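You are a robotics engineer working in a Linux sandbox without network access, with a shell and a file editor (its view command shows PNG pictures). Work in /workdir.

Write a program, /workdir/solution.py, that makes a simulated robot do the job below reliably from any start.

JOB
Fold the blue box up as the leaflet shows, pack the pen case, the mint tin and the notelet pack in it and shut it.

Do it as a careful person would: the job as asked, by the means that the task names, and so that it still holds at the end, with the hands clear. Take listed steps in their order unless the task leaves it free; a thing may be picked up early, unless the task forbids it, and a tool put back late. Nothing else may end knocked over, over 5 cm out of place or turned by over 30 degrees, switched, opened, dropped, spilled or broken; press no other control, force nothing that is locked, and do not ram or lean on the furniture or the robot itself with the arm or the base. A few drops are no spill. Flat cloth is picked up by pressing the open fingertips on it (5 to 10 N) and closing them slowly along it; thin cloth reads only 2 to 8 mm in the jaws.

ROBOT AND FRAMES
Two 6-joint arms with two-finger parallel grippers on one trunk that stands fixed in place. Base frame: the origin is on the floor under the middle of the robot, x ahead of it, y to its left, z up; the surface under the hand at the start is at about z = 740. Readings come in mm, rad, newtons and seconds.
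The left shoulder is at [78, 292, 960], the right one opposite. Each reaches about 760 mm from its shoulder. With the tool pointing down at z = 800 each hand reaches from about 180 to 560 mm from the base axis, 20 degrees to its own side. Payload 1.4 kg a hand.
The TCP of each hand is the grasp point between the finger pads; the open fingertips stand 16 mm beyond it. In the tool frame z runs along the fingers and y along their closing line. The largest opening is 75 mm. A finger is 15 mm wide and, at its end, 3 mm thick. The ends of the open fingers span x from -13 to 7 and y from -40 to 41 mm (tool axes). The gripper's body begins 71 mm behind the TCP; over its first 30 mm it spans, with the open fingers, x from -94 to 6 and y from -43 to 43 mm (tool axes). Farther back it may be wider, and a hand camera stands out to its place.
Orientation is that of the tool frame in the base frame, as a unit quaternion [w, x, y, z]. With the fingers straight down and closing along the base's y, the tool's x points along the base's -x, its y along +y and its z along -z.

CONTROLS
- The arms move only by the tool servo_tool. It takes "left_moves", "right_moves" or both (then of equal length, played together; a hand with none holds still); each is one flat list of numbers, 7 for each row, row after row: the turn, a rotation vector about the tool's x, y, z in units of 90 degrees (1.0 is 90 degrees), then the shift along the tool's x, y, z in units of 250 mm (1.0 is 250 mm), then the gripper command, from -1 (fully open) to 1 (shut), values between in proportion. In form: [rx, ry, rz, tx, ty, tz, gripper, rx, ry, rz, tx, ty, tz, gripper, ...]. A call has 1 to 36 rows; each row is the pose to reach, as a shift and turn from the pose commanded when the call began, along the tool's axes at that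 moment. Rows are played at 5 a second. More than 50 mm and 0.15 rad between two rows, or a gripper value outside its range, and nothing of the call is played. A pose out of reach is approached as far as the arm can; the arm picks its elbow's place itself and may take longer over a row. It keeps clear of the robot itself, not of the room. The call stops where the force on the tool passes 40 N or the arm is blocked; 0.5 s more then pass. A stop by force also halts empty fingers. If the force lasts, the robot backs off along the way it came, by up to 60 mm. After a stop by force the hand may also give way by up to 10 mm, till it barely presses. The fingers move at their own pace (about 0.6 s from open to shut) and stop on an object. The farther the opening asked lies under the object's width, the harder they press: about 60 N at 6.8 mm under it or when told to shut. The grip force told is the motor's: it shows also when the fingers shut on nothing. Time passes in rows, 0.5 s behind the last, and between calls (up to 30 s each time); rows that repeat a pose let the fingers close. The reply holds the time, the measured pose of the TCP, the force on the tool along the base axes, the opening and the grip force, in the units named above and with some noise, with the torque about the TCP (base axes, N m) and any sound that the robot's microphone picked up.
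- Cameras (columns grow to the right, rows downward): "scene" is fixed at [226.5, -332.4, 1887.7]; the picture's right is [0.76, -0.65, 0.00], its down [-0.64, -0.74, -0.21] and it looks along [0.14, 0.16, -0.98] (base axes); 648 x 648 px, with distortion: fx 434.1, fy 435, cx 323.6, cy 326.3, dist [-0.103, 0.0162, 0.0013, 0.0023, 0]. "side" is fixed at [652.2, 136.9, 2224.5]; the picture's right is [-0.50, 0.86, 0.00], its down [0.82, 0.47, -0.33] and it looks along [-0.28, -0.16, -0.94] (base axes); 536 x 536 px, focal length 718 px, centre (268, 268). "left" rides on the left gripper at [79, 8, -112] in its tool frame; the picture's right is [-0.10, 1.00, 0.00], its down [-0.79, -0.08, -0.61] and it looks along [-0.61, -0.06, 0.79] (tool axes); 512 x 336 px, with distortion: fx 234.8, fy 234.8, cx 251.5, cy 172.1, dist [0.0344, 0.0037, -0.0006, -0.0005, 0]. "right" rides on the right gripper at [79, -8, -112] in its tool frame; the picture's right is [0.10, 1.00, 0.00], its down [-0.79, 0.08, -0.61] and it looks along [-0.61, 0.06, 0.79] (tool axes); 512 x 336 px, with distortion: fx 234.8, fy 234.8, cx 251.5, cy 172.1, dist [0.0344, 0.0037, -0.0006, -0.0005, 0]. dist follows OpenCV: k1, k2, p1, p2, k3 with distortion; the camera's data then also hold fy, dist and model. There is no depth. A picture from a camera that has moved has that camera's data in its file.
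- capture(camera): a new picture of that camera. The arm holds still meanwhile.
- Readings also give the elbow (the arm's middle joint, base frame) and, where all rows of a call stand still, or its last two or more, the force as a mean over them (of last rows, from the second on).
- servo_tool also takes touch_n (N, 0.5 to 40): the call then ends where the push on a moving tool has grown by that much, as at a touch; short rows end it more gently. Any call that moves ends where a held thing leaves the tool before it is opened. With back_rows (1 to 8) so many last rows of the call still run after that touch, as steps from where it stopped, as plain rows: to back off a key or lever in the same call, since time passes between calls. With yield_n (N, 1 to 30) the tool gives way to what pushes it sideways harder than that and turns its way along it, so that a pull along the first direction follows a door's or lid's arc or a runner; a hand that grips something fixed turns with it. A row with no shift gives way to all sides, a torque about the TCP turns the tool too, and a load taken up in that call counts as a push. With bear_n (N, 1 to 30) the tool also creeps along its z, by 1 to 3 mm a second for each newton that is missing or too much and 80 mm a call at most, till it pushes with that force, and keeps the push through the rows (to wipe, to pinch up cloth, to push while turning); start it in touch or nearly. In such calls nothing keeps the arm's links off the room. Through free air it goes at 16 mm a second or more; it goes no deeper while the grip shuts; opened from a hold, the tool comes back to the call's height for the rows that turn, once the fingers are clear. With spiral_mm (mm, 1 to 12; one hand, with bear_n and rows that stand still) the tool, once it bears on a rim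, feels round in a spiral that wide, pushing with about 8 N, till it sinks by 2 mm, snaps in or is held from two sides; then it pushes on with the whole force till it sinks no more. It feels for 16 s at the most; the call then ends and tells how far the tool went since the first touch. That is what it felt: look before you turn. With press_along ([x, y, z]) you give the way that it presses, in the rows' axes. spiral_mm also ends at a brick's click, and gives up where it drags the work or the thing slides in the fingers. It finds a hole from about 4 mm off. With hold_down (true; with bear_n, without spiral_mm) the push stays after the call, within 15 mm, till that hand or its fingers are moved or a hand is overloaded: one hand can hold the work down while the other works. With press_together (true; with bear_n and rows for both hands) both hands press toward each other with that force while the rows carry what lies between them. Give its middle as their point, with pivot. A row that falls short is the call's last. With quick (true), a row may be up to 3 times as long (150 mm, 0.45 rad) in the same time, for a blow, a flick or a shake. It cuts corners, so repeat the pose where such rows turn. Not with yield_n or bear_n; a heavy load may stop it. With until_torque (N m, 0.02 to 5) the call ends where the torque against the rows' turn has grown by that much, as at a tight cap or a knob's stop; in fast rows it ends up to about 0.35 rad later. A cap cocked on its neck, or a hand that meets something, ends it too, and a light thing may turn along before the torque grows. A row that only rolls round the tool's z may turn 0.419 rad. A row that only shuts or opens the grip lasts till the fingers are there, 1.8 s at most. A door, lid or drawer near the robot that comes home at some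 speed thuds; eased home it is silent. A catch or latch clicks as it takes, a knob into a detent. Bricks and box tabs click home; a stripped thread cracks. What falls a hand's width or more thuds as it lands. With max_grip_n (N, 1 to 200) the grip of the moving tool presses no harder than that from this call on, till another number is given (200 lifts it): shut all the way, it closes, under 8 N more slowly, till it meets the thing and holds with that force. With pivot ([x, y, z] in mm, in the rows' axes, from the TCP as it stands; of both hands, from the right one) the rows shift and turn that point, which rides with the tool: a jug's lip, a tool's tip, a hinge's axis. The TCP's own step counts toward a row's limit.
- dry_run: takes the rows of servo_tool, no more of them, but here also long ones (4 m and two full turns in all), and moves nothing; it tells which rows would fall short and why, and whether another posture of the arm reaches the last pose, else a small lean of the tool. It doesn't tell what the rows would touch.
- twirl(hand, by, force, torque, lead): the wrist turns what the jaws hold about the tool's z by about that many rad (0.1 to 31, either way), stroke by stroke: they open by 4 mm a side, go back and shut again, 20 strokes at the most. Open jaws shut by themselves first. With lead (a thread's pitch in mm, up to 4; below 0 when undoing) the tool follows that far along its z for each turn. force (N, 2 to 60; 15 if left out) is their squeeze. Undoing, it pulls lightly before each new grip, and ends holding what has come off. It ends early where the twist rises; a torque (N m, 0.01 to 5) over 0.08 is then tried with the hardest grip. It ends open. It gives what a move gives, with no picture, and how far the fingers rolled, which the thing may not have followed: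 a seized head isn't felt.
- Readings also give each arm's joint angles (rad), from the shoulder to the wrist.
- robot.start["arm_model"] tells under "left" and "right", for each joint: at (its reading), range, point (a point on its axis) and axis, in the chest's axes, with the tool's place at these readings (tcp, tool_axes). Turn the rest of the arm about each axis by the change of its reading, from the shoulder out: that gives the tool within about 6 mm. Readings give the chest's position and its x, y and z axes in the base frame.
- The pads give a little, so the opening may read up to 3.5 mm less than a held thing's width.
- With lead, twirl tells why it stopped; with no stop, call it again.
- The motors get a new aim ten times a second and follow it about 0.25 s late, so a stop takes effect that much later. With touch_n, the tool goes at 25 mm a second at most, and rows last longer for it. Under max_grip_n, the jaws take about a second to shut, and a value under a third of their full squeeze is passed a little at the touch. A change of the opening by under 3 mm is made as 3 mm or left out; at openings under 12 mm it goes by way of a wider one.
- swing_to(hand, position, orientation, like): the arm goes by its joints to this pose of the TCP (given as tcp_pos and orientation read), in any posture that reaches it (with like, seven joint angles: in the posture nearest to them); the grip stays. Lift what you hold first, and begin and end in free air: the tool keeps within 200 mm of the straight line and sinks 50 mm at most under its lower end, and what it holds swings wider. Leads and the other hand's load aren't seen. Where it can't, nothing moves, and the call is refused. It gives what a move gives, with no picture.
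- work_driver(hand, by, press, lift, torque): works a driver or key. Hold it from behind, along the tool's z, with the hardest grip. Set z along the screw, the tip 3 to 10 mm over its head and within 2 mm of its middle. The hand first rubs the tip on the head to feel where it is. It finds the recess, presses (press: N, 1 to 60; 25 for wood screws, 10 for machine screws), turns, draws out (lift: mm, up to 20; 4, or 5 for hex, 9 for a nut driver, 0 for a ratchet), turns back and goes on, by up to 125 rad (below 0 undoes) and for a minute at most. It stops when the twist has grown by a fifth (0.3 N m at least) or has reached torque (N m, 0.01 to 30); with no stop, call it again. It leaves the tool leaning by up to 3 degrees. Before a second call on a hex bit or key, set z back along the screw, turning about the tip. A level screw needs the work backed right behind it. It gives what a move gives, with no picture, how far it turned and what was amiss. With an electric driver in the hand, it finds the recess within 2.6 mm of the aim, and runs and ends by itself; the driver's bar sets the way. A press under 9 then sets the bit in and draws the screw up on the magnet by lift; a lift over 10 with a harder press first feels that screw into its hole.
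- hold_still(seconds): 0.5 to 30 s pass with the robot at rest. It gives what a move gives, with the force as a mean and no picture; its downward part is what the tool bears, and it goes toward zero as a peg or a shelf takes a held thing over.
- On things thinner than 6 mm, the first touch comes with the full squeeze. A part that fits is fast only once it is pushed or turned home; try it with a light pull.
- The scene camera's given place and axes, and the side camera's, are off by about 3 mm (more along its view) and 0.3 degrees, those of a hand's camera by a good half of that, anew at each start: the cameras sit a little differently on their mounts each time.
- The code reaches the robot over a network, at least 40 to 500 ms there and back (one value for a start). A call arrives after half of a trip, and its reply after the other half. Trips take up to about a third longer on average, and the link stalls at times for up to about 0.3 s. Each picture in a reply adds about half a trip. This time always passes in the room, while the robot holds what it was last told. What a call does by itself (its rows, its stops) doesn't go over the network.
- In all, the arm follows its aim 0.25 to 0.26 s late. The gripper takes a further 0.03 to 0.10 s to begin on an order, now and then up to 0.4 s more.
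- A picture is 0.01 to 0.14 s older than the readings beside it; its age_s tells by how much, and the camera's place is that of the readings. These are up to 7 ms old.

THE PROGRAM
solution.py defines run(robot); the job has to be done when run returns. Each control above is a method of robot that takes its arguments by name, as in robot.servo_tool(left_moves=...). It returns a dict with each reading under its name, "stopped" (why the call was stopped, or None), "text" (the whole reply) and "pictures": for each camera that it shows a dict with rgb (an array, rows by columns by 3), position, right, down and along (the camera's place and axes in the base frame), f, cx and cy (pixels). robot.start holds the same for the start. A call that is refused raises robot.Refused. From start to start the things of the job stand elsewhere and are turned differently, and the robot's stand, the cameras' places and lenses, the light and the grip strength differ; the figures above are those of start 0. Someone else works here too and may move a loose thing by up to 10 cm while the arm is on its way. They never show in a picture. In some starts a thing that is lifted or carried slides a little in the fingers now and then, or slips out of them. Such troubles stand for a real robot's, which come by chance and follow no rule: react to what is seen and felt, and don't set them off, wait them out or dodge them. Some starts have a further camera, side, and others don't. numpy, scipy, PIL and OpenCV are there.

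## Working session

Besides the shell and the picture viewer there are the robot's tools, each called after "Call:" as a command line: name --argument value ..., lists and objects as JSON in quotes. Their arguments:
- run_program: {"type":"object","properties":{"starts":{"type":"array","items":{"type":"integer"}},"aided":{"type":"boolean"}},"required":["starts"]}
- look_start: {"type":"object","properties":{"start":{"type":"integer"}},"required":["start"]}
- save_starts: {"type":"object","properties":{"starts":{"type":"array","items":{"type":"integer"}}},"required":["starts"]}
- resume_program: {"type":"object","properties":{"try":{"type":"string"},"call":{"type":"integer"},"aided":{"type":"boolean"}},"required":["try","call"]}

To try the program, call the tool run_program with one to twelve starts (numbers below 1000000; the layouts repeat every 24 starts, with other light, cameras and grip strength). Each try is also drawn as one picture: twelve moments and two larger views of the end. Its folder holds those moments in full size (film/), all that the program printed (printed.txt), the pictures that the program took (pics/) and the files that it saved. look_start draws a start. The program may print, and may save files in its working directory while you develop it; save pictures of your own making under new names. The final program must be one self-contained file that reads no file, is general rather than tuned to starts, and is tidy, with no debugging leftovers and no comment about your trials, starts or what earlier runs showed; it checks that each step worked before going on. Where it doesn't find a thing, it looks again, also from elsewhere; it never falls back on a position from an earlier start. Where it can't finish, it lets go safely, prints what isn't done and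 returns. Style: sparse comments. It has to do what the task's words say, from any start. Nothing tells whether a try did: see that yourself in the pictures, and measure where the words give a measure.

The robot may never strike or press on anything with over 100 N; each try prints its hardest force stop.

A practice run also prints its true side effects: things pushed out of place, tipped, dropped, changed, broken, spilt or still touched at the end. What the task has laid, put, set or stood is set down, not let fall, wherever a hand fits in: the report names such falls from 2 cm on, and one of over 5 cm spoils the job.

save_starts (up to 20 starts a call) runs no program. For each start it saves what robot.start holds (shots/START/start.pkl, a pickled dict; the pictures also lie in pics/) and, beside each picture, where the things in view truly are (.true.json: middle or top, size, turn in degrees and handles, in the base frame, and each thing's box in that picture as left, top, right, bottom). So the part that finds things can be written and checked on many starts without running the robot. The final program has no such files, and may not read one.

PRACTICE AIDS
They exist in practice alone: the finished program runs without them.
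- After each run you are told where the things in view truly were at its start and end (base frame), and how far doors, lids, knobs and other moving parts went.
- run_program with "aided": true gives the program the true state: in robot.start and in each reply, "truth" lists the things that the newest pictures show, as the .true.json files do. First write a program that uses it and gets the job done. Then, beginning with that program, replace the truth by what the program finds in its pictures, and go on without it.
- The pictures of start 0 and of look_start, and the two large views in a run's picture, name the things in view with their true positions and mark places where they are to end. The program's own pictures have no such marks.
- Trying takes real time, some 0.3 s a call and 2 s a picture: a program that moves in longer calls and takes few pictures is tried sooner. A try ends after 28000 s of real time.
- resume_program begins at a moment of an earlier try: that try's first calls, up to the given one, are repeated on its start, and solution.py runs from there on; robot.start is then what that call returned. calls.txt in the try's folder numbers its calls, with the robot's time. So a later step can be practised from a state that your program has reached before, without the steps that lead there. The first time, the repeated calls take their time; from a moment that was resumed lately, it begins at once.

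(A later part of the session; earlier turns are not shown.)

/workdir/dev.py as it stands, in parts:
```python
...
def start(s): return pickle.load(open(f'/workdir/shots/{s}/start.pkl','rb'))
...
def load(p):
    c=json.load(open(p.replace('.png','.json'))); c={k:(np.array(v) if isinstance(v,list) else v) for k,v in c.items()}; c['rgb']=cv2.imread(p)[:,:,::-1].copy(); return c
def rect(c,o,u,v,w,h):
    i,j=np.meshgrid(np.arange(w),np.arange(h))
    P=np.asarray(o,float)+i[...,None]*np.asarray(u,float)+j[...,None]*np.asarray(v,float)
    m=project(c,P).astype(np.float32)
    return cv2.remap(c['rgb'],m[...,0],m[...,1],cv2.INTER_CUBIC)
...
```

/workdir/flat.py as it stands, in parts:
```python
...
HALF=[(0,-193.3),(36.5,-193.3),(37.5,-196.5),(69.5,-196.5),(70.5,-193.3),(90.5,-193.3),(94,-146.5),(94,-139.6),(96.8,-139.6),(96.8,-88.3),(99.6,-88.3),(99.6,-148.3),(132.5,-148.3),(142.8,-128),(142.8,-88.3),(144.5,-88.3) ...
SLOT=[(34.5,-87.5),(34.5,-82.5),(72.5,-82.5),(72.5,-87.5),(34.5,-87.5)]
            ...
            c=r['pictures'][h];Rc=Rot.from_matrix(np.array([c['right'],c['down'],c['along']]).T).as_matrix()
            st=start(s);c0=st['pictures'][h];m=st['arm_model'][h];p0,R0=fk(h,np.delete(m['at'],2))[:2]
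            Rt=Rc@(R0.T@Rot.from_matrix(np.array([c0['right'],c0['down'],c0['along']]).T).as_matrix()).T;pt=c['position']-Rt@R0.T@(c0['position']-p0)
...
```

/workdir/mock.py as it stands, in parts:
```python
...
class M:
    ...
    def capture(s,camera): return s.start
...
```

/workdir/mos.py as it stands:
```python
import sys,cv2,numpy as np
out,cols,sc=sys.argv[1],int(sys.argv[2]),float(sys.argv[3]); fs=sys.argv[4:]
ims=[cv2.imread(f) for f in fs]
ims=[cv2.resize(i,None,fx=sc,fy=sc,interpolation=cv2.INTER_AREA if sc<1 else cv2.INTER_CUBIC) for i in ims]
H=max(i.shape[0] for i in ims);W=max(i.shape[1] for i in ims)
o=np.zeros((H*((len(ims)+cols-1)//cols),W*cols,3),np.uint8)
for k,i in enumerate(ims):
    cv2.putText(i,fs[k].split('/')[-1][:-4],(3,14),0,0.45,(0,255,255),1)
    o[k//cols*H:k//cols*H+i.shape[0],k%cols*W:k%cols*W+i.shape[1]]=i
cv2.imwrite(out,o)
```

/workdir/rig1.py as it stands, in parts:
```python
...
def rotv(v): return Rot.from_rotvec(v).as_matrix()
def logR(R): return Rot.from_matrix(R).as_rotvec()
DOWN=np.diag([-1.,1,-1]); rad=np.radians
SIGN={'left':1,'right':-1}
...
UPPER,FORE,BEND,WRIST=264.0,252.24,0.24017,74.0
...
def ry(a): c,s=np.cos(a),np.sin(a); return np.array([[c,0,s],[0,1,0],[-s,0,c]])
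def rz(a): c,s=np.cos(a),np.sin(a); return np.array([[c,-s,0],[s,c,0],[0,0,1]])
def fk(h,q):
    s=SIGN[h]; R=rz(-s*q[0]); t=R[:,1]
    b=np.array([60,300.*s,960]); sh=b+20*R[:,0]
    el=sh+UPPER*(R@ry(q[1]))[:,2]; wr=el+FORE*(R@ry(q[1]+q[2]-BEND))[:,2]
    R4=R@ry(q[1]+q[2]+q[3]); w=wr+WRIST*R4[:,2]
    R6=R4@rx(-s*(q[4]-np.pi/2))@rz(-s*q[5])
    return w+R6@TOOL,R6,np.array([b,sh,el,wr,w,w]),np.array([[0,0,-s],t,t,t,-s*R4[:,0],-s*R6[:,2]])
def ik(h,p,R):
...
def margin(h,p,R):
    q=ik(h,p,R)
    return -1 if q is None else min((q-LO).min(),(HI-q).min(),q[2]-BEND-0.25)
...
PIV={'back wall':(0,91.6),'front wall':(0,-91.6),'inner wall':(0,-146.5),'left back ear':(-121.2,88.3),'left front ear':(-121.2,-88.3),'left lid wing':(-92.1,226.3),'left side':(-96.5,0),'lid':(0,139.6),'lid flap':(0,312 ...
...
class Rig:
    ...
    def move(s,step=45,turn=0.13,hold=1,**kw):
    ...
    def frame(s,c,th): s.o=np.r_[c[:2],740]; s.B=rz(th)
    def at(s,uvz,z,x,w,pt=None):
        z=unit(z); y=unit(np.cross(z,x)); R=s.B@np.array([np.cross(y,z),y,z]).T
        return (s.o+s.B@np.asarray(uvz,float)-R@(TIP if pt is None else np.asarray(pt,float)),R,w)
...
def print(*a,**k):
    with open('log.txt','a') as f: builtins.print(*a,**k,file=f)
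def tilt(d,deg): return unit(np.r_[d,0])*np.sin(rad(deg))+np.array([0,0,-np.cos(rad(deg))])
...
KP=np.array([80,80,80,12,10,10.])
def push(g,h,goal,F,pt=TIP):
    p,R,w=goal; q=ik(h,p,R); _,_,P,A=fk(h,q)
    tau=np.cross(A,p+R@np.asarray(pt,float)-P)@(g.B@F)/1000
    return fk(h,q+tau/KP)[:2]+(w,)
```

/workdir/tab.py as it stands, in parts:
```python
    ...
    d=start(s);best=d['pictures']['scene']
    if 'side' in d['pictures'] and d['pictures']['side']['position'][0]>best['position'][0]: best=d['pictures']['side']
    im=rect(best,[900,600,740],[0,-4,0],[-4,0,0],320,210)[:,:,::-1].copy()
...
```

```bash
cd /workdir; d=$(ls -d runs/* | tail -1); cut -c1-170 $d/log.txt; python3 mos.py v/a.png 5 0.5 $(ls $d/pics/*right.png | grep -v 000_); tail -1 $d/calls.txt; echo $d
```

```text
!! ["right hand out of reach, approached as far as the arm can: row 5 (row 5: the arm would meet the robot's body; short by 3.0 mm and 0.07 rad)"]
 l tip [-28.3  -5.5   1.7] lag [ 53.3 -62.9  76.7] F [ 0.9 -0.3 22.8] w 70.2
!! ["right hand out of reach, approached as far as the arm can: row 1 (row 1: the arm would meet the robot's body; short by 9.0 mm and 0.035 rad)"]
!! ["right hand out of reach, approached as far as the arm can: row 1 (row 1: the arm would meet the robot's body; short by 3.0 mm and 0.017 rad)"]
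(-140, -11) r tip [-155.7  -68.3   32.9] lag [0. 0. 0.] F [-0.9  0.4  2.8] w 0.0
   SEE  [408.0, -89.0, 741.0] -6.0 0 {}
!! ["right hand out of reach, approached as far as the arm can: row 1 (row 1: the arm would meet the robot's body; short by 5.0 mm and 0.017 rad)"]
(-135, 0) r tip [-156.   -67.8   33. ] lag [0. 0. 0.] F [-0.3  0.4  0.9] w 0.0
   SEE  [408.0, -89.0, 741.0] -6.0 0 {}
!! ["right hand out of reach, approached as far as the arm can: row 1 (row 1: the arm would meet the robot's body; short by 3.0 mm and 0.017 rad)"]
(-130, 12) r tip [-154.8  -68.2   32.9] lag [0. 0. 0.] F [-0.9  0.2  1.3] w 0.0
   SEE  [408.0, -89.0, 741.0] -6.0 0 {}
(-122, 24) r tip [-120.6  -69.4   23.4] lag [ 1.3  0.6 -0.7] F [-0.3  1.1 -0.7] w 0.0
   SEE  [408.0, -89.0, 741.0] -6.0 0 {}
(-115, 30) r tip [-115.1  -70.9   27.6] lag [-0.1 -0.9 -2.4] F [-0.7  0.4 -0.8] w 0.0
   SEE  [408.0, -89.0, 741.0] -6.0 0 {}
!! ["right hand out of reach, approached as far as the arm can: row 6 (row 6: the arm would meet the robot's body; short by 5.0 mm and 0.0 rad)"]
(-140, 12) r tip [-134.9  -69.5   14.7] lag [0. 0. 0.] F [1.3 0.  1. ] w 0.0
   SEE  [408.0, -89.0, 741.0] -6.0 0 {}
(-105, 34) r tip [-105.9  -71.9   32.9] lag [-0.8 -1.9 -1. ] F [0. 1. 2.] w 0.0
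   SEE  [408.0, -89.0, 741.0] -6.0 0 {}
(-135, 18) r tip [-136.3  -70.8   16.5] lag [-1.2 -0.8 -1.5] F [ 0.9 -0.2 -0.6] w 0.0
   SEE  [408.0, -89.0, 741.0] -6.0 0 {}
(-90, 34) r tip [-90.2 -71.2  32.1] lag [-0.3 -1.1 -1.9] F [-2.  -0.1  1. ] w 0.0
   SEE  [408.0, -89.0, 741.0] -6.0 0 {}
(-130, 22) r tip [-131.2  -70.7   21.4] lag [-1.2 -0.7 -0.5] F [0.9 0.4 0.1] w 0.0
   SEE  [408.0, -89.0, 741.0] -6.0 0 {}
(-75, 32) r tip [-77.5 -71.7  30.8] lag [-2.5 -1.6 -1.2] F [-0.2 -0.  -0.6] w 0.0
   SEE  [408.0, -89.0, 741.0] -6.0 0 {}
(-120, 25) r tip [-120.6  -71.7   23.5] lag [-0.5 -1.7 -1.4] F [ 0.8  0.8 -0.5] w 0.0
   SEE  [408.0, -89.0, 741.0] -6.0 0 {}
(-60, 28) r tip [-62.1 -71.8  27. ] lag [-2.  -1.8 -1. ] F [-1.7 -0.6  1.1] w 0.0
   SEE  [408.0, -89.0, 741.0] -6.0 0 {}
(-115, 25) r tip [-115.8  -71.2   23.1] lag [-0.7 -1.1 -1.8] F [ 0.9 -0.2 -0.3] w 0.0
   SEE  [408.0, -89.0, 741.0] -6.0 0 {}
   SEE  [408.0, -89.0, 741.0] -6.0 0 {}
129 190.6 s capture
runs/012_start9
```

View /workdir/v/a.png

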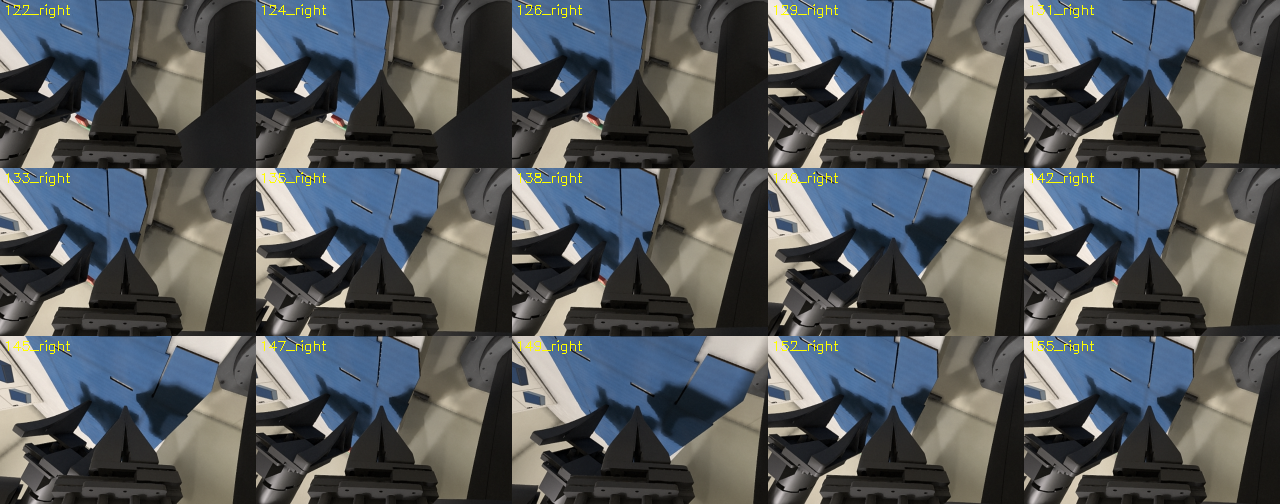

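```bash
cd /workdir
cat > e6.py <<'E'
import re
def run(robot):
    g=Rig(robot); rng=np.random.default_rng(3); out=[]
    g.frame([0,0],0)
    g.move(left=g.at([400,170,220],[0,0,-1],[-1,.4,0],75),right=g.at([400,-170,220],[0,0,-1],[-1,-.4,0],75))
    def path(h,p):
        for k in range(300):
            hd=np.arctan2(p[1]-300*SIGN[h],p[0]-60)
            R=rz(hd)@rotv([rng.uniform(-1,1),rng.uniform(-1.2,.5),0])@rz(rng.uniform(-2,2))@DOWN
            p0,R0=g.raw[h]; lv=logR(R0.T@R)
            P=[(p0+(p-p0)*t,R0@rotv(lv*min(1,t*1.5))) for t in np.r_[np.linspace(0,.5,9)[1:],np.linspace(.5,1,29)[1:]]]
            if min(margin(h,*x) for x in P)>0.06: return P
    for k in range(520):
        if k<170:
            h=('left','right')[k%2]; P={h:path(h,np.array([rng.uniform(170,260),SIGN[h]*rng.uniform(-100,600),rng.uniform(720,800)]))}
        else:
            c=np.array([rng.uniform(350,520),rng.uniform(-120,120),rng.uniform(790,900)])
            P={h:path(h,c+rng.normal(0,1,3)*[45,25,25]-[0,SIGN[h]*10,0]) for h in SIGN}
        if any(v is None for v in P.values()): continue
        w={h:float(rng.choice([0,75])) for h in P}; a={}
        for h in P:
            p0,R0=g.raw[h]; a[h+'_moves']=[float(x) for p,R in P[h] for x in np.r_[logR(R0.T@R)/(np.pi/2),R0.T@(p-p0)/250,1-w[h]/37.5]]
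        if k==345: g.move(left=g.cmd['left']+(0,),right=g.cmd['right']+(0,))
        r=robot.dry_run(**a); out.append((P,w,dict(g.w),dict(g.raw),r['text']))
    pickle.dump(out,open('dry.pkl','wb'))
E
cat rig1.py e6.py > solution.py
```

```text
(no output)
```

Call:
run_program --starts '[12]' --aided true

```text
start 12: the program ran to its end; ended at 176 s after 522 calls; force stops 0; side effects: none; picture: runs/013_start12/film.png
truly, at the start (base frame, mm): blue box middle [480.0, 158.0, 741.0], turned 151.0 degrees; pen case middle [509.0, -360.0, 750.0], turned -5.0 degrees; blue box inside top [479.0, 156.0, 743.0], turned 151.0 degrees; mint tin middle [693.0, 402.0, 750.0], turned 58.0 degrees; notelet pack middle [437.0, 451.0, 749.0], turned -62.0 degrees; blue box right lid wing middle [272.0, 11.0, 741.0], turned to 0.0 degrees (shut 90.0, open 0.0); blue box lid middle [370.0, -40.0, 741.0], turned to -0.0 degrees (shut 90.0, open 0.0); blue box lid flap middle [319.0, -133.0, 741.0], turned to 0.0 degrees (shut 90.0, open 0.0); blue box right back ear middle [319.0, 115.0, 741.0], turned to 0.0 degrees (shut 90.0, open 0.0); blue box back wall middle [424.0, 57.0, 741.0], turned to -0.0 degrees (shut 90.0, open 0.0); blue box right side middle [375.0, 216.0, 741.0], turned to 0.0 degrees (shut 90.0, open 0.0); blue box left lid wing middle [466.0, -97.0, 741.0], turned to 0.0 degrees (shut 90.0, open 0.0); blue box right front ear middle [432.0, 319.0, 741.0], turned to -0.0 degrees (shut 90.0, open 0.0); blue box left back ear middle [530.0, -1.0, 741.0], turned to 0.0 degrees (shut 90.0, open 0.0); blue box front wall middle [536.0, 259.0, 741.0], turned to -0.0 degrees (shut 90.0, open 0.0); blue box wall top middle [550.0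, 283.0, 741.0], turned to -0.0 degrees (shut 90.0, open 0.0)
truly, at the end (base frame, mm): blue box middle [480.0, 158.0, 741.0], turned 151.0 degrees; pen case middle [509.0, -360.0, 750.0], turned -5.0 degrees; blue box inside top [479.0, 156.0, 743.0], turned 151.0 degrees; mint tin middle [693.0, 402.0, 750.0], turned 58.0 degrees; notelet pack middle [437.0, 451.0, 749.0], turned -62.0 degrees; blue box right side middle [375.0, 216.0, 741.0], turned to 0.0 degrees (shut 90.0, open 0.0); blue box lid flap middle [319.0, -133.0, 741.0], turned to 0.0 degrees (shut 90.0, open 0.0); blue box right back ear middle [319.0, 115.0, 741.0], turned to 0.0 degrees (shut 90.0, open 0.0); blue box left lid wing middle [466.0, -97.0, 741.0], turned to 0.0 degrees (shut 90.0, open 0.0); blue box back wall middle [424.0, 57.0, 741.0], turned to -0.0 degrees (shut 90.0, open 0.0); blue box lid middle [370.0, -40.0, 741.0], turned to -0.0 degrees (shut 90.0, open 0.0); blue box right front ear middle [432.0, 319.0, 741.0], turned to -0.0 degrees (shut 90.0, open 0.0); blue box front wall middle [536.0, 259.0, 741.0], turned to -0.0 degrees (shut 90.0, open 0.0); blue box wall top middle [550.0, 283.0, 741.0], turned to -0.0 degrees (shut 90.0, open 0.0); blue box left side middle [586.0, 99.0, 741.0], turned to 0.0 degrees (shut 90.0, open 0.0); blue box right lid wing middle [272.0, 11.0, 741.0], turned to 0.0 degrees (shut 90.0, open 0.0)
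truly, parts that move: blue box right lid wing turns from 90 (shut) to 0 (open) degrees: 0 at the start, 0 to 0 on the way, 0 at the end; blue box lid turns from 90 (shut) to 0 (open) degrees: -0 at the start, -0 to -0 on the way, -0 at the end; blue box lid flap turns from 90 (shut) to 0 (open) degrees: 0 at the start, 0 to 0 on the way, 0 at the end; blue box right back ear turns from 90 (shut) to 0 (open) degrees: 0 at the start, 0 to 0 on the way, 0 at the end; blue box back wall turns from 90 (shut) to 0 (open) degrees: -0 at the start, -0 to -0 on the way, -0 at the end; blue box right side turns from 90 (shut) to 0 (open) degrees: 0 at the start, 0 to 0 on the way, 0 at the end; blue box left lid wing turns from 90 (shut) to 0 (open) degrees: 0 at the start, 0 to 0 on the way, 0 at the end; blue box right front ear turns from 90 (shut) to 0 (open) degrees: -0 at the start, -0 to -0 on the way, -0 at the end
```

```bash
cd /workdir; d=$(ls -d runs/* | tail -1); python3 -c "
import pickle,re,collections
o=pickle.load(open('$d/dry.pkl','rb'));print(len(o))
for k in(0,200): print(o[k][-1][:700])
print(collections.Counter([(re.findall(r'row \d+: ([^;]*)',x[-1]) or ['ok'])[0] for x in o]))"
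```

```text
520
left hand would fall short: row 31, 32, 33, 34, 35, 36 (row 31: the arm would meet the robot's body; short by 7.0 mm and 0.0 rad; no clear posture reaches the last pose from here)
every row is in reach
Counter({'ok': 301, "the arm would meet the robot's body": 110, 'the arm would meet the other arm': 109})
```

```bash
cd /workdir; cat > fing.py <<'E'
from rig1 import *; from dev import *; from builtins import print
import re
t=open('runs/010_start9/log.txt').read().split('outer')[0]
g=Rig.__new__(Rig);g.frame([0,0],0)
ims=[]
st=start(9);c0=st['pictures']['right'];p0,R0=fk('right',np.delete(st['arm_model']['right']['at'],2))[:2]
for v,n,x in zip(t.split('view')[1:],('004','006','009'),([-1,0,0.3],[-1,0,-1],[0,0,-1])):
    a=np.array(re.findall(r'-?\d+\.\d*',v),float);pl=a[:3];pr=a[12:15]
    Rl=g.at([0,0,0],tilt([0,-1],80),x,40)[1];Rr=g.at([0,0,0],tilt([0,1],25),[0,1,0],75)[1]
    c=load(f'runs/010_start9/pics/{n}_right.png');c['position']=pr+Rr@R0.T@(c0['position']-p0)
    for k in('right','down','along'):c[k]=Rr@R0.T@c0[k]
    S=4
    if n=='004':
        sy=np.sign((c['position']-pl)@Rl[:,1]);im=rect(c,pl+Rl@[-110,24*sy,-90],Rl[:,0]/S,Rl[:,2]/S,140*S,115*S);o=-110
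    elif n=='009': im=rect(c,pl+Rl@[-5,-70,-90],Rl[:,1]/S,Rl[:,2]/S,140*S,115*S);o=-70
    else: continue
    im=(255*(im/255.)**.6).astype(np.uint8)[:,:,::-1].copy()
    for k in range(0,140,10): cv2.line(im,(k*S,0),(k*S,460),(0,0,200),1) if (k+o)%20==0 else 0;cv2.putText(im,str(k+o),(k*S-10,12),0,.35,(0,255,255))
    for k in range(10,115,20): cv2.line(im,(0,k*S),(560,k*S),(0,0,200),1);cv2.putText(im,str(k-90),(0,k*S),0,.35,(0,255,255))
    ims.append(im)
cv2.imwrite('v/a.png',np.hstack(ims))
E
python3 fing.py
```

```text
(no output)
```

View /workdir/v/a.png

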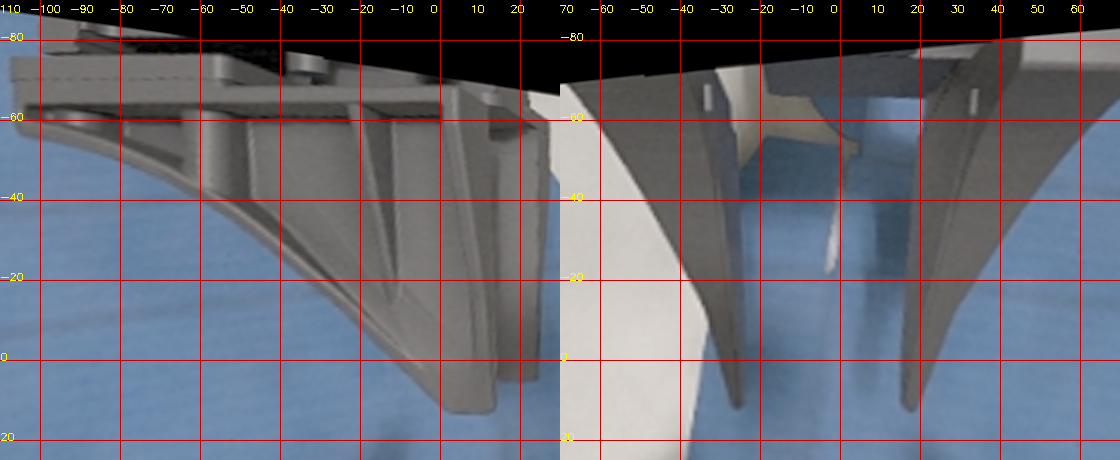

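```bash
cd /workdir; cat > fitcol.py <<'E'
from rig1 import *; from builtins import print
from scipy.optimize import least_squares
O=pickle.load(open('runs/013_start12/dry.pkl','rb'))
# frame: 0 tool, 1 wrist link (origin W, z toward W), 2 forearm (origin wrist pitch joint), 3/4 fingers
S=[(0,79,8,-112,20),(0,55,6,-112,10),(0,30,4,-112,10),(0,5,2,-112,10),
(0,-44,0,-105,33),(0,-44,0,-130,33),(0,-44,0,-155,36),(0,-44,0,-178,36)]
S+=[(0,x,y,-78,13) for x in(-82,-6) for y in(-36,-12,12,36)]
S+=[(1,0,0,-74,38),(1,30,0,-74,34),(1,55,0,-45,32),(1,60,0,0,38),(1,0,18,-74,33),(1,0,-18,-74,33)]
S+=[(2,0,0,-z,34) for z in(35,70,110,150,200)]
F=[(1,1.5,11,5),(-4,2,-3,7),(-2,4,-20,9),(-22,4,-20,9),(-4,10,-42,13),(-35,6,-40,10),(-4,20,-58,13),(-45,15,-58,12),(-82,12,-60,12)]
S+=[(3,)+f for f in F]
S=np.array(S,float);L=S[:,0].astype(int);fi=np.where(L==3)[0];IDX=np.r_[np.arange(len(S)),fi];LL=np.r_[L,[4]*len(fi)]
def frames(h,p,R,w):
    q=ik(h,p,R);_,_,P,A=fk(h,q);R0=rz(-SIGN[h]*q[0]);M=np.diag([1,SIGN[h],1.])
    return np.array([p,P[4],P[3],p+R[:,1]*w/2,p-R[:,1]*w/2])[LL],np.array([R@M,R0@ry(q[1]+q[2]+q[3])@M,R0@ry(q[1]+q[2]-BEND)@M,R,R@np.diag([1,-1,1])])[LL]
import re
body=[];pair=[]
for P,w,w0,raw,txt in O:
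    m=re.findall(r'row (\d+): ([^;]*); short by ([\d.]+)',txt)
    def poses(t):
        out={}
        for h in P:
            i=int(np.clip(np.floor(t),0,34));f=t-i;(p,R),(p1,R1)=P[h][i:i+2];out[h]=frames(h,p+(p1-p)*f,R@rotv(logR(R.T@R1)*f),w0[h])
        return out
    if m:
        k,why,sh=min(m,key=lambda x:int(x[0]));t=int(k)-1.5;kind=1
    else: t=35;kind=0;why=''
    X=poses(t)
    if len(P)==1:
        if 'other' not in why: body.append((kind,)+list(X.values())[0])
    elif 'body' not in why: pair.append((kind,)+X['left']+X['right'])
B=[np.array(x) for x in zip(*body)];Q=[np.array(x) for x in zip(*pair)]
def dist(y):
    s=(S[:,1:]+y[4:].reshape(-1,4))[IDX]
    c=B[1]+np.einsum('nsij,sj->nsi',B[2],s[:,:3])
    d=np.stack([c[...,0]-160-y[0],abs(c[...,1])-435-y[1],np.maximum(c[...,2]-862-y[2],820+y[3]-c[...,2])],-1)
    db=np.linalg.norm(np.maximum(d,0),axis=-1)+np.minimum(d.max(-1),0)-s[:,3]
    a=Q[1]+np.einsum('nsij,sj->nsi',Q[2],s[:,:3]);b=Q[3]+np.einsum('nsij,sj->nsi',Q[4],s[:,:3])
    dp=np.sqrt((a*a).sum(-1)[:,:,None]+(b*b).sum(-1)[:,None]-2*a@b.transpose(0,2,1))-s[:,3][:,None]-s[:,3]
    return db,dp.reshape(len(dp),-1)
y=np.zeros(4+S.shape[0]*4);db,dp=dist(y)
for n,d,k in(('body',db,B[0]),('pair',dp,Q[0])): print(n,np.percentile(d.min(1)[k==1],[0,10,50,90,100]),np.percentile(d.min(1)[k==0],[0,3,10]))
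MG=5
def f(y):
    db,dp=dist(y);r=np.r_[db.min(1),dp.min(1)]-MG;k=np.r_[B[0],Q[0]]
    return np.r_[np.where(k==1,r,np.minimum(r,0))/2,y/5]
y=least_squares(f,y,max_nfev=14,loss='soft_l1').x;db,dp=dist(y)
for n,d,k in(('body',db,B[0]),('pair',dp,Q[0])): print(n,np.percentile(d.min(1)[k==1],[0,10,50,90,100]),np.percentile(d.min(1)[k==0],[0,3,10]))
print(y[:4]);print([tuple(int(round(v)) for v in r) for r in np.c_[L,S[:,1:]+y[4:].reshape(-1,4)]])
E
time python3 fitcol.py
```

```text
body [-57.  -23.1  -7.    5.6  25.5] [-25.4 -14.3   0.6]
pair [-35.7 -19.9  12.9  43.1  64. ] [-56.3 -46.1 -35.5]
body [-25.5  -2.9   5.1   9.9  25.4] [-2.2  3.8  9.2]
pair [-16.3   0.8   6.2  20.4  39. ] [-13.1  -1.7   1.6]
[-1.2 -1.4 -6.3  3. ]
[(0, 86, 10, -120, 12), (0, 53, -3, -110, 4), (0, 30, 7, -113, -2), (0, 5, 3, -112, -5), (0, -49, -3, -110, 1), (0, -47, -2, -134, 5), (0, -73, -13, -154, 0), (0, -39, -2, -181, 0), (0, -116, -58, -95, 13), (0, -86, -16, -76, -1), (0, -102, 7, -81, 8), (0, -84, 40, -96, 4), (0, -2, -59, -82, 7), (0, -16, -9, -79, -1), (0, -12, 12, -77, -1), (0, -14, 46, -88, 4), (1, 2, -4, -76, 3), (1, 21, 2, -80, 10), (1, 44, 2, -46, 6), (1, 46, 2, -3, -1), (1, -1, 15, -79, 11), (1, -10, -21, -62, 14), (2, -6, -5, -35, 8), (2, -9, 0, -70, 16), (2, 4, -4, -109, 23), (2, -6, 4, -151, 16), (2, 0, 0, -200, 34), (3, -5, 4, 20, 4), (3, -1, 0, -10, 3), (3, -2, 2, -23, -2), (3, -28, 21, -21, 1), (3, 16, 20, -44, 0), (3, -35, 6, -41, -4), (3, 5, 27, -62, -1), (3, -37, 20, -57, 1), (3, -81, 19, -55, 6)]
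real	0m23.258s
user	0m19.800s
sys	0m4.875s
```

```bash
cd /workdir && ls -la && cat rig1.py
```

```text
total 7928
drwxr-xr-x  7 agent agent    4096 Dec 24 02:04 .
drwxr-xr-x 22 root  root     4096 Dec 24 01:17 ..
-rw-r--r--  1 agent agent  628893 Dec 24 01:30 cal.pkl
-rw-r--r--  1 agent agent    2034 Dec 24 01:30 cal.py
-rw-r--r--  1 agent agent    1887 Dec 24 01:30 cal2.py
-rw-r--r--  1 agent agent    2361 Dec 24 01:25 dev.py
-rw-r--r--  1 agent agent     801 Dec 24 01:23 e1.py
-rw-r--r--  1 agent agent    1184 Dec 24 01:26 e2.py
-rw-r--r--  1 agent agent     889 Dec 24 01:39 e3.py
-rw-r--r--  1 agent agent    2075 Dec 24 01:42 e4.py
-rw-r--r--  1 agent agent    1150 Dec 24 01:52 e5.py
-rw-r--r--  1 agent agent    1469 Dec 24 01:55 e6.py
-rw-r--r--  1 agent agent    1332 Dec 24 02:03 fing.py
-rw-r--r--  1 agent agent    2964 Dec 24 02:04 fitcol.py
-rw-r--r--  1 agent agent    4491 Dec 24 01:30 flat.py
-rw-r--r--  1 agent agent    1055 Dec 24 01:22 geo.py
-rw-r--r--  1 agent agent     437 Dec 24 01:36 kid.py
-rw-r--r--  1 agent agent    1523 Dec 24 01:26 kin0.py
-rw-r--r--  1 agent agent    3515 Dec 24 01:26 l0.py
-rw-r--r--  1 agent agent    1992 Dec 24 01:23 lib0.py
-rw-r--r--  1 agent agent    1210 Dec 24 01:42 mock.py
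-rw-r--r--  1 agent agent     554 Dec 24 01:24 mos.py
-rw-r--r--  1 agent agent    1017 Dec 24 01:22 ov.py
drwxr-xr-x  2 agent agent    4096 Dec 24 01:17 pics
-rw-r--r--  1 agent agent    6423 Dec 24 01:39 rig1.py
drwxr-xr-x 15 agent agent    4096 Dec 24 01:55 runs
drwxr-xr-x 26 agent agent    4096 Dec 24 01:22 shots
-rw-r--r--  1 agent agent    7892 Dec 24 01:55 solution.py
-rw-r--r--  1 agent agent 7344128 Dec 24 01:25 stack.npy
-rw-r--r--  1 agent agent    1748 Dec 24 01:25 stack.py
drwxr-xr-x  3 agent agent    4096 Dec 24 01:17 start0
-rw-r--r--  1 agent agent     770 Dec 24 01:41 tab.py
drwxr-xr-x  2 agent agent    4096 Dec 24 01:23 v
import numpy as np, cv2, pickle
from scipy.spatial.transform import Rotation as Rot
np.set_printoptions(precision=1,suppress=True,linewidth=200)
def unit(v):
    v=np.asarray(v,float); return v/np.linalg.norm(v)
def quatR(q): return Rot.from_quat([q[1],q[2],q[3],q[0]]).as_matrix()
def rotv(v): return Rot.from_rotvec(v).as_matrix()
def logR(R): return Rot.from_matrix(R).as_rotvec()
DOWN=np.diag([-1.,1,-1]); rad=np.radians
SIGN={'left':1,'right':-1}
LO=np.array([-2.583,-1.536,0.035,-1.536,0.035,-2.059]);HI=np.array([3.019,2.059,3.054,1.536,3.107,2.059])
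UPPER,FORE,BEND,WRIST=264.0,252.24,0.24017,74.0
TOOL=np.array([44.0,0,166.3])
def rx(a): c,s=np.cos(a),np.sin(a); return np.array([[1,0,0],[0,c,-s],[0,s,c]])
def ry(a): c,s=np.cos(a),np.sin(a); return np.array([[c,0,s],[0,1,0],[-s,0,c]])
def rz(a): c,s=np.cos(a),np.sin(a); return np.array([[c,-s,0],[s,c,0],[0,0,1]])
def fk(h,q):
    s=SIGN[h]; R=rz(-s*q[0]); t=R[:,1]
    b=np.array([60,300.*s,960]); sh=b+20*R[:,0]
    el=sh+UPPER*(R@ry(q[1]))[:,2]; wr=el+FORE*(R@ry(q[1]+q[2]-BEND))[:,2]
    R4=R@ry(q[1]+q[2]+q[3]); w=wr+WRIST*R4[:,2]
    R6=R4@rx(-s*(q[4]-np.pi/2))@rz(-s*q[5])
    return w+R6@TOOL,R6,np.array([b,sh,el,wr,w,w]),np.array([[0,0,-s],t,t,t,-s*R4[:,0],-s*R6[:,2]])
def ik(h,p,R):
    s=SIGN[h]; w=p-R@TOOL-[60,300.*s,960]
    hd=np.arctan2(w[1],w[0]); M=rz(-hd)@R
    pit=np.arctan2(M[0,2],M[2,2])%(2*np.pi); N=ry(-pit)@M
    a=np.arctan2(-N[1,2],N[2,2]); roll=np.arctan2(-N[0,1],N[0,0])
    r=np.hypot(w[0],w[1])-20-WRIST*np.sin(pit); z=w[2]-WRIST*np.cos(pit)
    c=(r*r+z*z-UPPER**2-FORE**2)/(2*UPPER*FORE)
    if abs(c)>1: return None
    e=np.arccos(c); q1=np.arctan2(r,z)-np.arctan2(FORE*np.sin(e),UPPER+FORE*c)
    return np.array([-s*hd,q1,e+BEND,pit-q1-e-BEND,np.pi/2-s*a,-s*roll])
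def margin(h,p,R):
    q=ik(h,p,R)
    return -1 if q is None else min((q-LO).min(),(HI-q).min(),q[2]-BEND-0.25)
def joints(r,h): return np.delete(np.array(r[h+'_joint angles']),2)
PIV={'back wall':(0,91.6),'front wall':(0,-91.6),'inner wall':(0,-146.5),'left back ear':(-121.2,88.3),'left front ear':(-121.2,-88.3),'left lid wing':(-92.1,226.3),'left side':(-96.5,0),'lid':(0,139.6),'lid flap':(0,312.7),'right back ear':(121.2,88.3),'right front ear':(121.2,-88.3),'right lid wing':(92.1,226.3),'right side':(96.5,0),'wall top':(0,-139.6)}
def flatpose(T):
    A=[(0,0)];B=[T['blue box']['centre'][:2]]
    for n,p in PIV.items():
        if 'blue box '+n in T: A.append(p);B.append(T['blue box '+n]['pivot'][:2])
    A=np.array(A);B=np.array(B);a=A-A.mean(0);b=B-B.mean(0)
    th=np.arctan2((a[:,0]*b[:,1]-a[:,1]*b[:,0]).sum(),(a*b).sum());R=np.array([[np.cos(th),-np.sin(th)],[np.sin(th),np.cos(th)]])
    return B.mean(0)-R@A.mean(0),th
class Rig:
    def __init__(s,robot,off=None):
        s.r=robot; s.last=robot.start
        if 'left_tcp_pos' not in s.last: s.last=robot.hold_still(seconds=0.5)
        s.off=off or {h:np.zeros(6) for h in SIGN}
        s.raw={h:fk(h,joints(s.last,h))[:2] for h in SIGN}
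        s.cmd={h:s.pose(h) for h in SIGN}
        s.w={h:s.last[h+'_gripper_width'] for h in SIGN}
        s.T={}
    def pose(s,h): return fk(h,joints(s.last,h)+s.off[h])[:2]
    def move(s,step=45,turn=0.13,hold=1,**kw):
        goals={h:kw.pop(h) for h in SIGN if h in kw}
        goals={h:(g if isinstance(g,list) else [g]) for h,g in goals.items()}
        path={h:[] for h in goals}; cur={h:s.cmd[h]+(s.w[h],) for h in goals}
        for k in range(max(map(len,goals.values()))):
            G={h:g[min(k,len(g)-1)] for h,g in goals.items()}
            n=max(max(1,int(np.ceil(np.linalg.norm(p-cur[h][0])/step)),int(np.ceil(np.linalg.norm(logR(cur[h][1].T@R))/turn))) for h,(p,R,w) in G.items())
            for h,(p,R,w) in G.items():
                p0,R0,w0=cur[h]
                path[h]+=[(p0+(p-p0)*t,R0@rotv(logR(R0.T@R)*t),w0+(w-w0)*t) for t in np.arange(1,n+1)/n]; cur[h]=(p,R,w)
        for h in path:
            path[h]+=path[h][-1:]*hold
            for p,R,w in path[h]:
                if margin(h,p,R)<0: raise RuntimeError(f'reach {h} {p} {ik(h,p,R)}')
        for i in range(0,len(path[h]),36):
            a={}
            for h in path:
                p0,R0=s.raw[h]; rows=[]
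                for p,R,w in path[h][i:i+36]:
                    pc,Rc=fk(h,ik(h,p,R)-s.off[h])[:2]
                    rows+=[float(x) for x in np.r_[logR(R0.T@Rc)/(np.pi/2),R0.T@(pc-p0)/250,np.clip(1-w/37.5,-1,1)]]
                a[h+'_moves']=rows; s.cmd[h]=(p,R); s.raw[h]=(pc,Rc); s.w[h]=w
            s.last=s.r.servo_tool(**a,**kw)
            x=[l for l in s.last['text'].split('\n') if not l.startswith(('time','left_','right_','chest')) and 'joints allow' not in l]
            x=[l for l in x if 'stops so far' not in l]
            if x: print('!!',x)
            LOG.append({h:(joints(s.last,h),ik(h,*s.raw[h]),s.last[h+'_force'],s.last[h+'_torque']) for h in SIGN}); pickle.dump(LOG,open('q.pkl','wb'))
            if s.last['stopped'] or 'out of reach' in s.last['text']:
                for h in path: s.cmd[h]=s.pose(h); s.raw[h]=fk(h,joints(s.last,h))[:2]
                break
        return s.last
    def rep(s,h,tag='',TIP=np.array([0,0,16.])):
        p,R=s.pose(h)
        print(tag,h[0],'tip',s.B.T@(p+R@TIP-s.o),'lag',s.B.T@(p-s.cmd[h][0]),'F',s.B.T@s.last[h+'_force'],'w',s.last[h+'_gripper_width'])
    def see(s,*cams,tag=''):
        T={}
        for c in cams:
            for t in s.r.capture(camera=c)['truth']: T[t['name']]=t
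        s.T.update(T); b=T.get('blue box',{})
        print('   SEE',tag,b.get('centre'),b.get('yaw'),b.get('tilt'),{n[9:]:t['now'] for n,t in T.items() if abs(t.get('now',0))>0.5})
    def frame(s,c,th): s.o=np.r_[c[:2],740]; s.B=rz(th)
    def at(s,uvz,z,x,w,pt=None):
        z=unit(z); y=unit(np.cross(z,x)); R=s.B@np.array([np.cross(y,z),y,z]).T
        return (s.o+s.B@np.asarray(uvz,float)-R@(TIP if pt is None else np.asarray(pt,float)),R,w)
TIP=np.array([0,0,16.])
OFF0={'left':rad([-0.5,0.71,-0.53,0.61,-0.22,0.14]),'right':rad([0.12,-0.21,0.88,-1.27,0.1,0.73])}
import builtins
def print(*a,**k):
    with open('log.txt','a') as f: builtins.print(*a,**k,file=f)
def tilt(d,deg): return unit(np.r_[d,0])*np.sin(rad(deg))+np.array([0,0,-np.cos(rad(deg))])
LOG=[]
KP=np.array([80,80,80,12,10,10.])
def push(g,h,goal,F,pt=TIP):
    p,R,w=goal; q=ik(h,p,R); _,_,P,A=fk(h,q)
    tau=np.cross(A,p+R@np.asarray(pt,float)-P)@(g.B@F)/1000
    return fk(h,q+tau/KP)[:2]+(w,)
```

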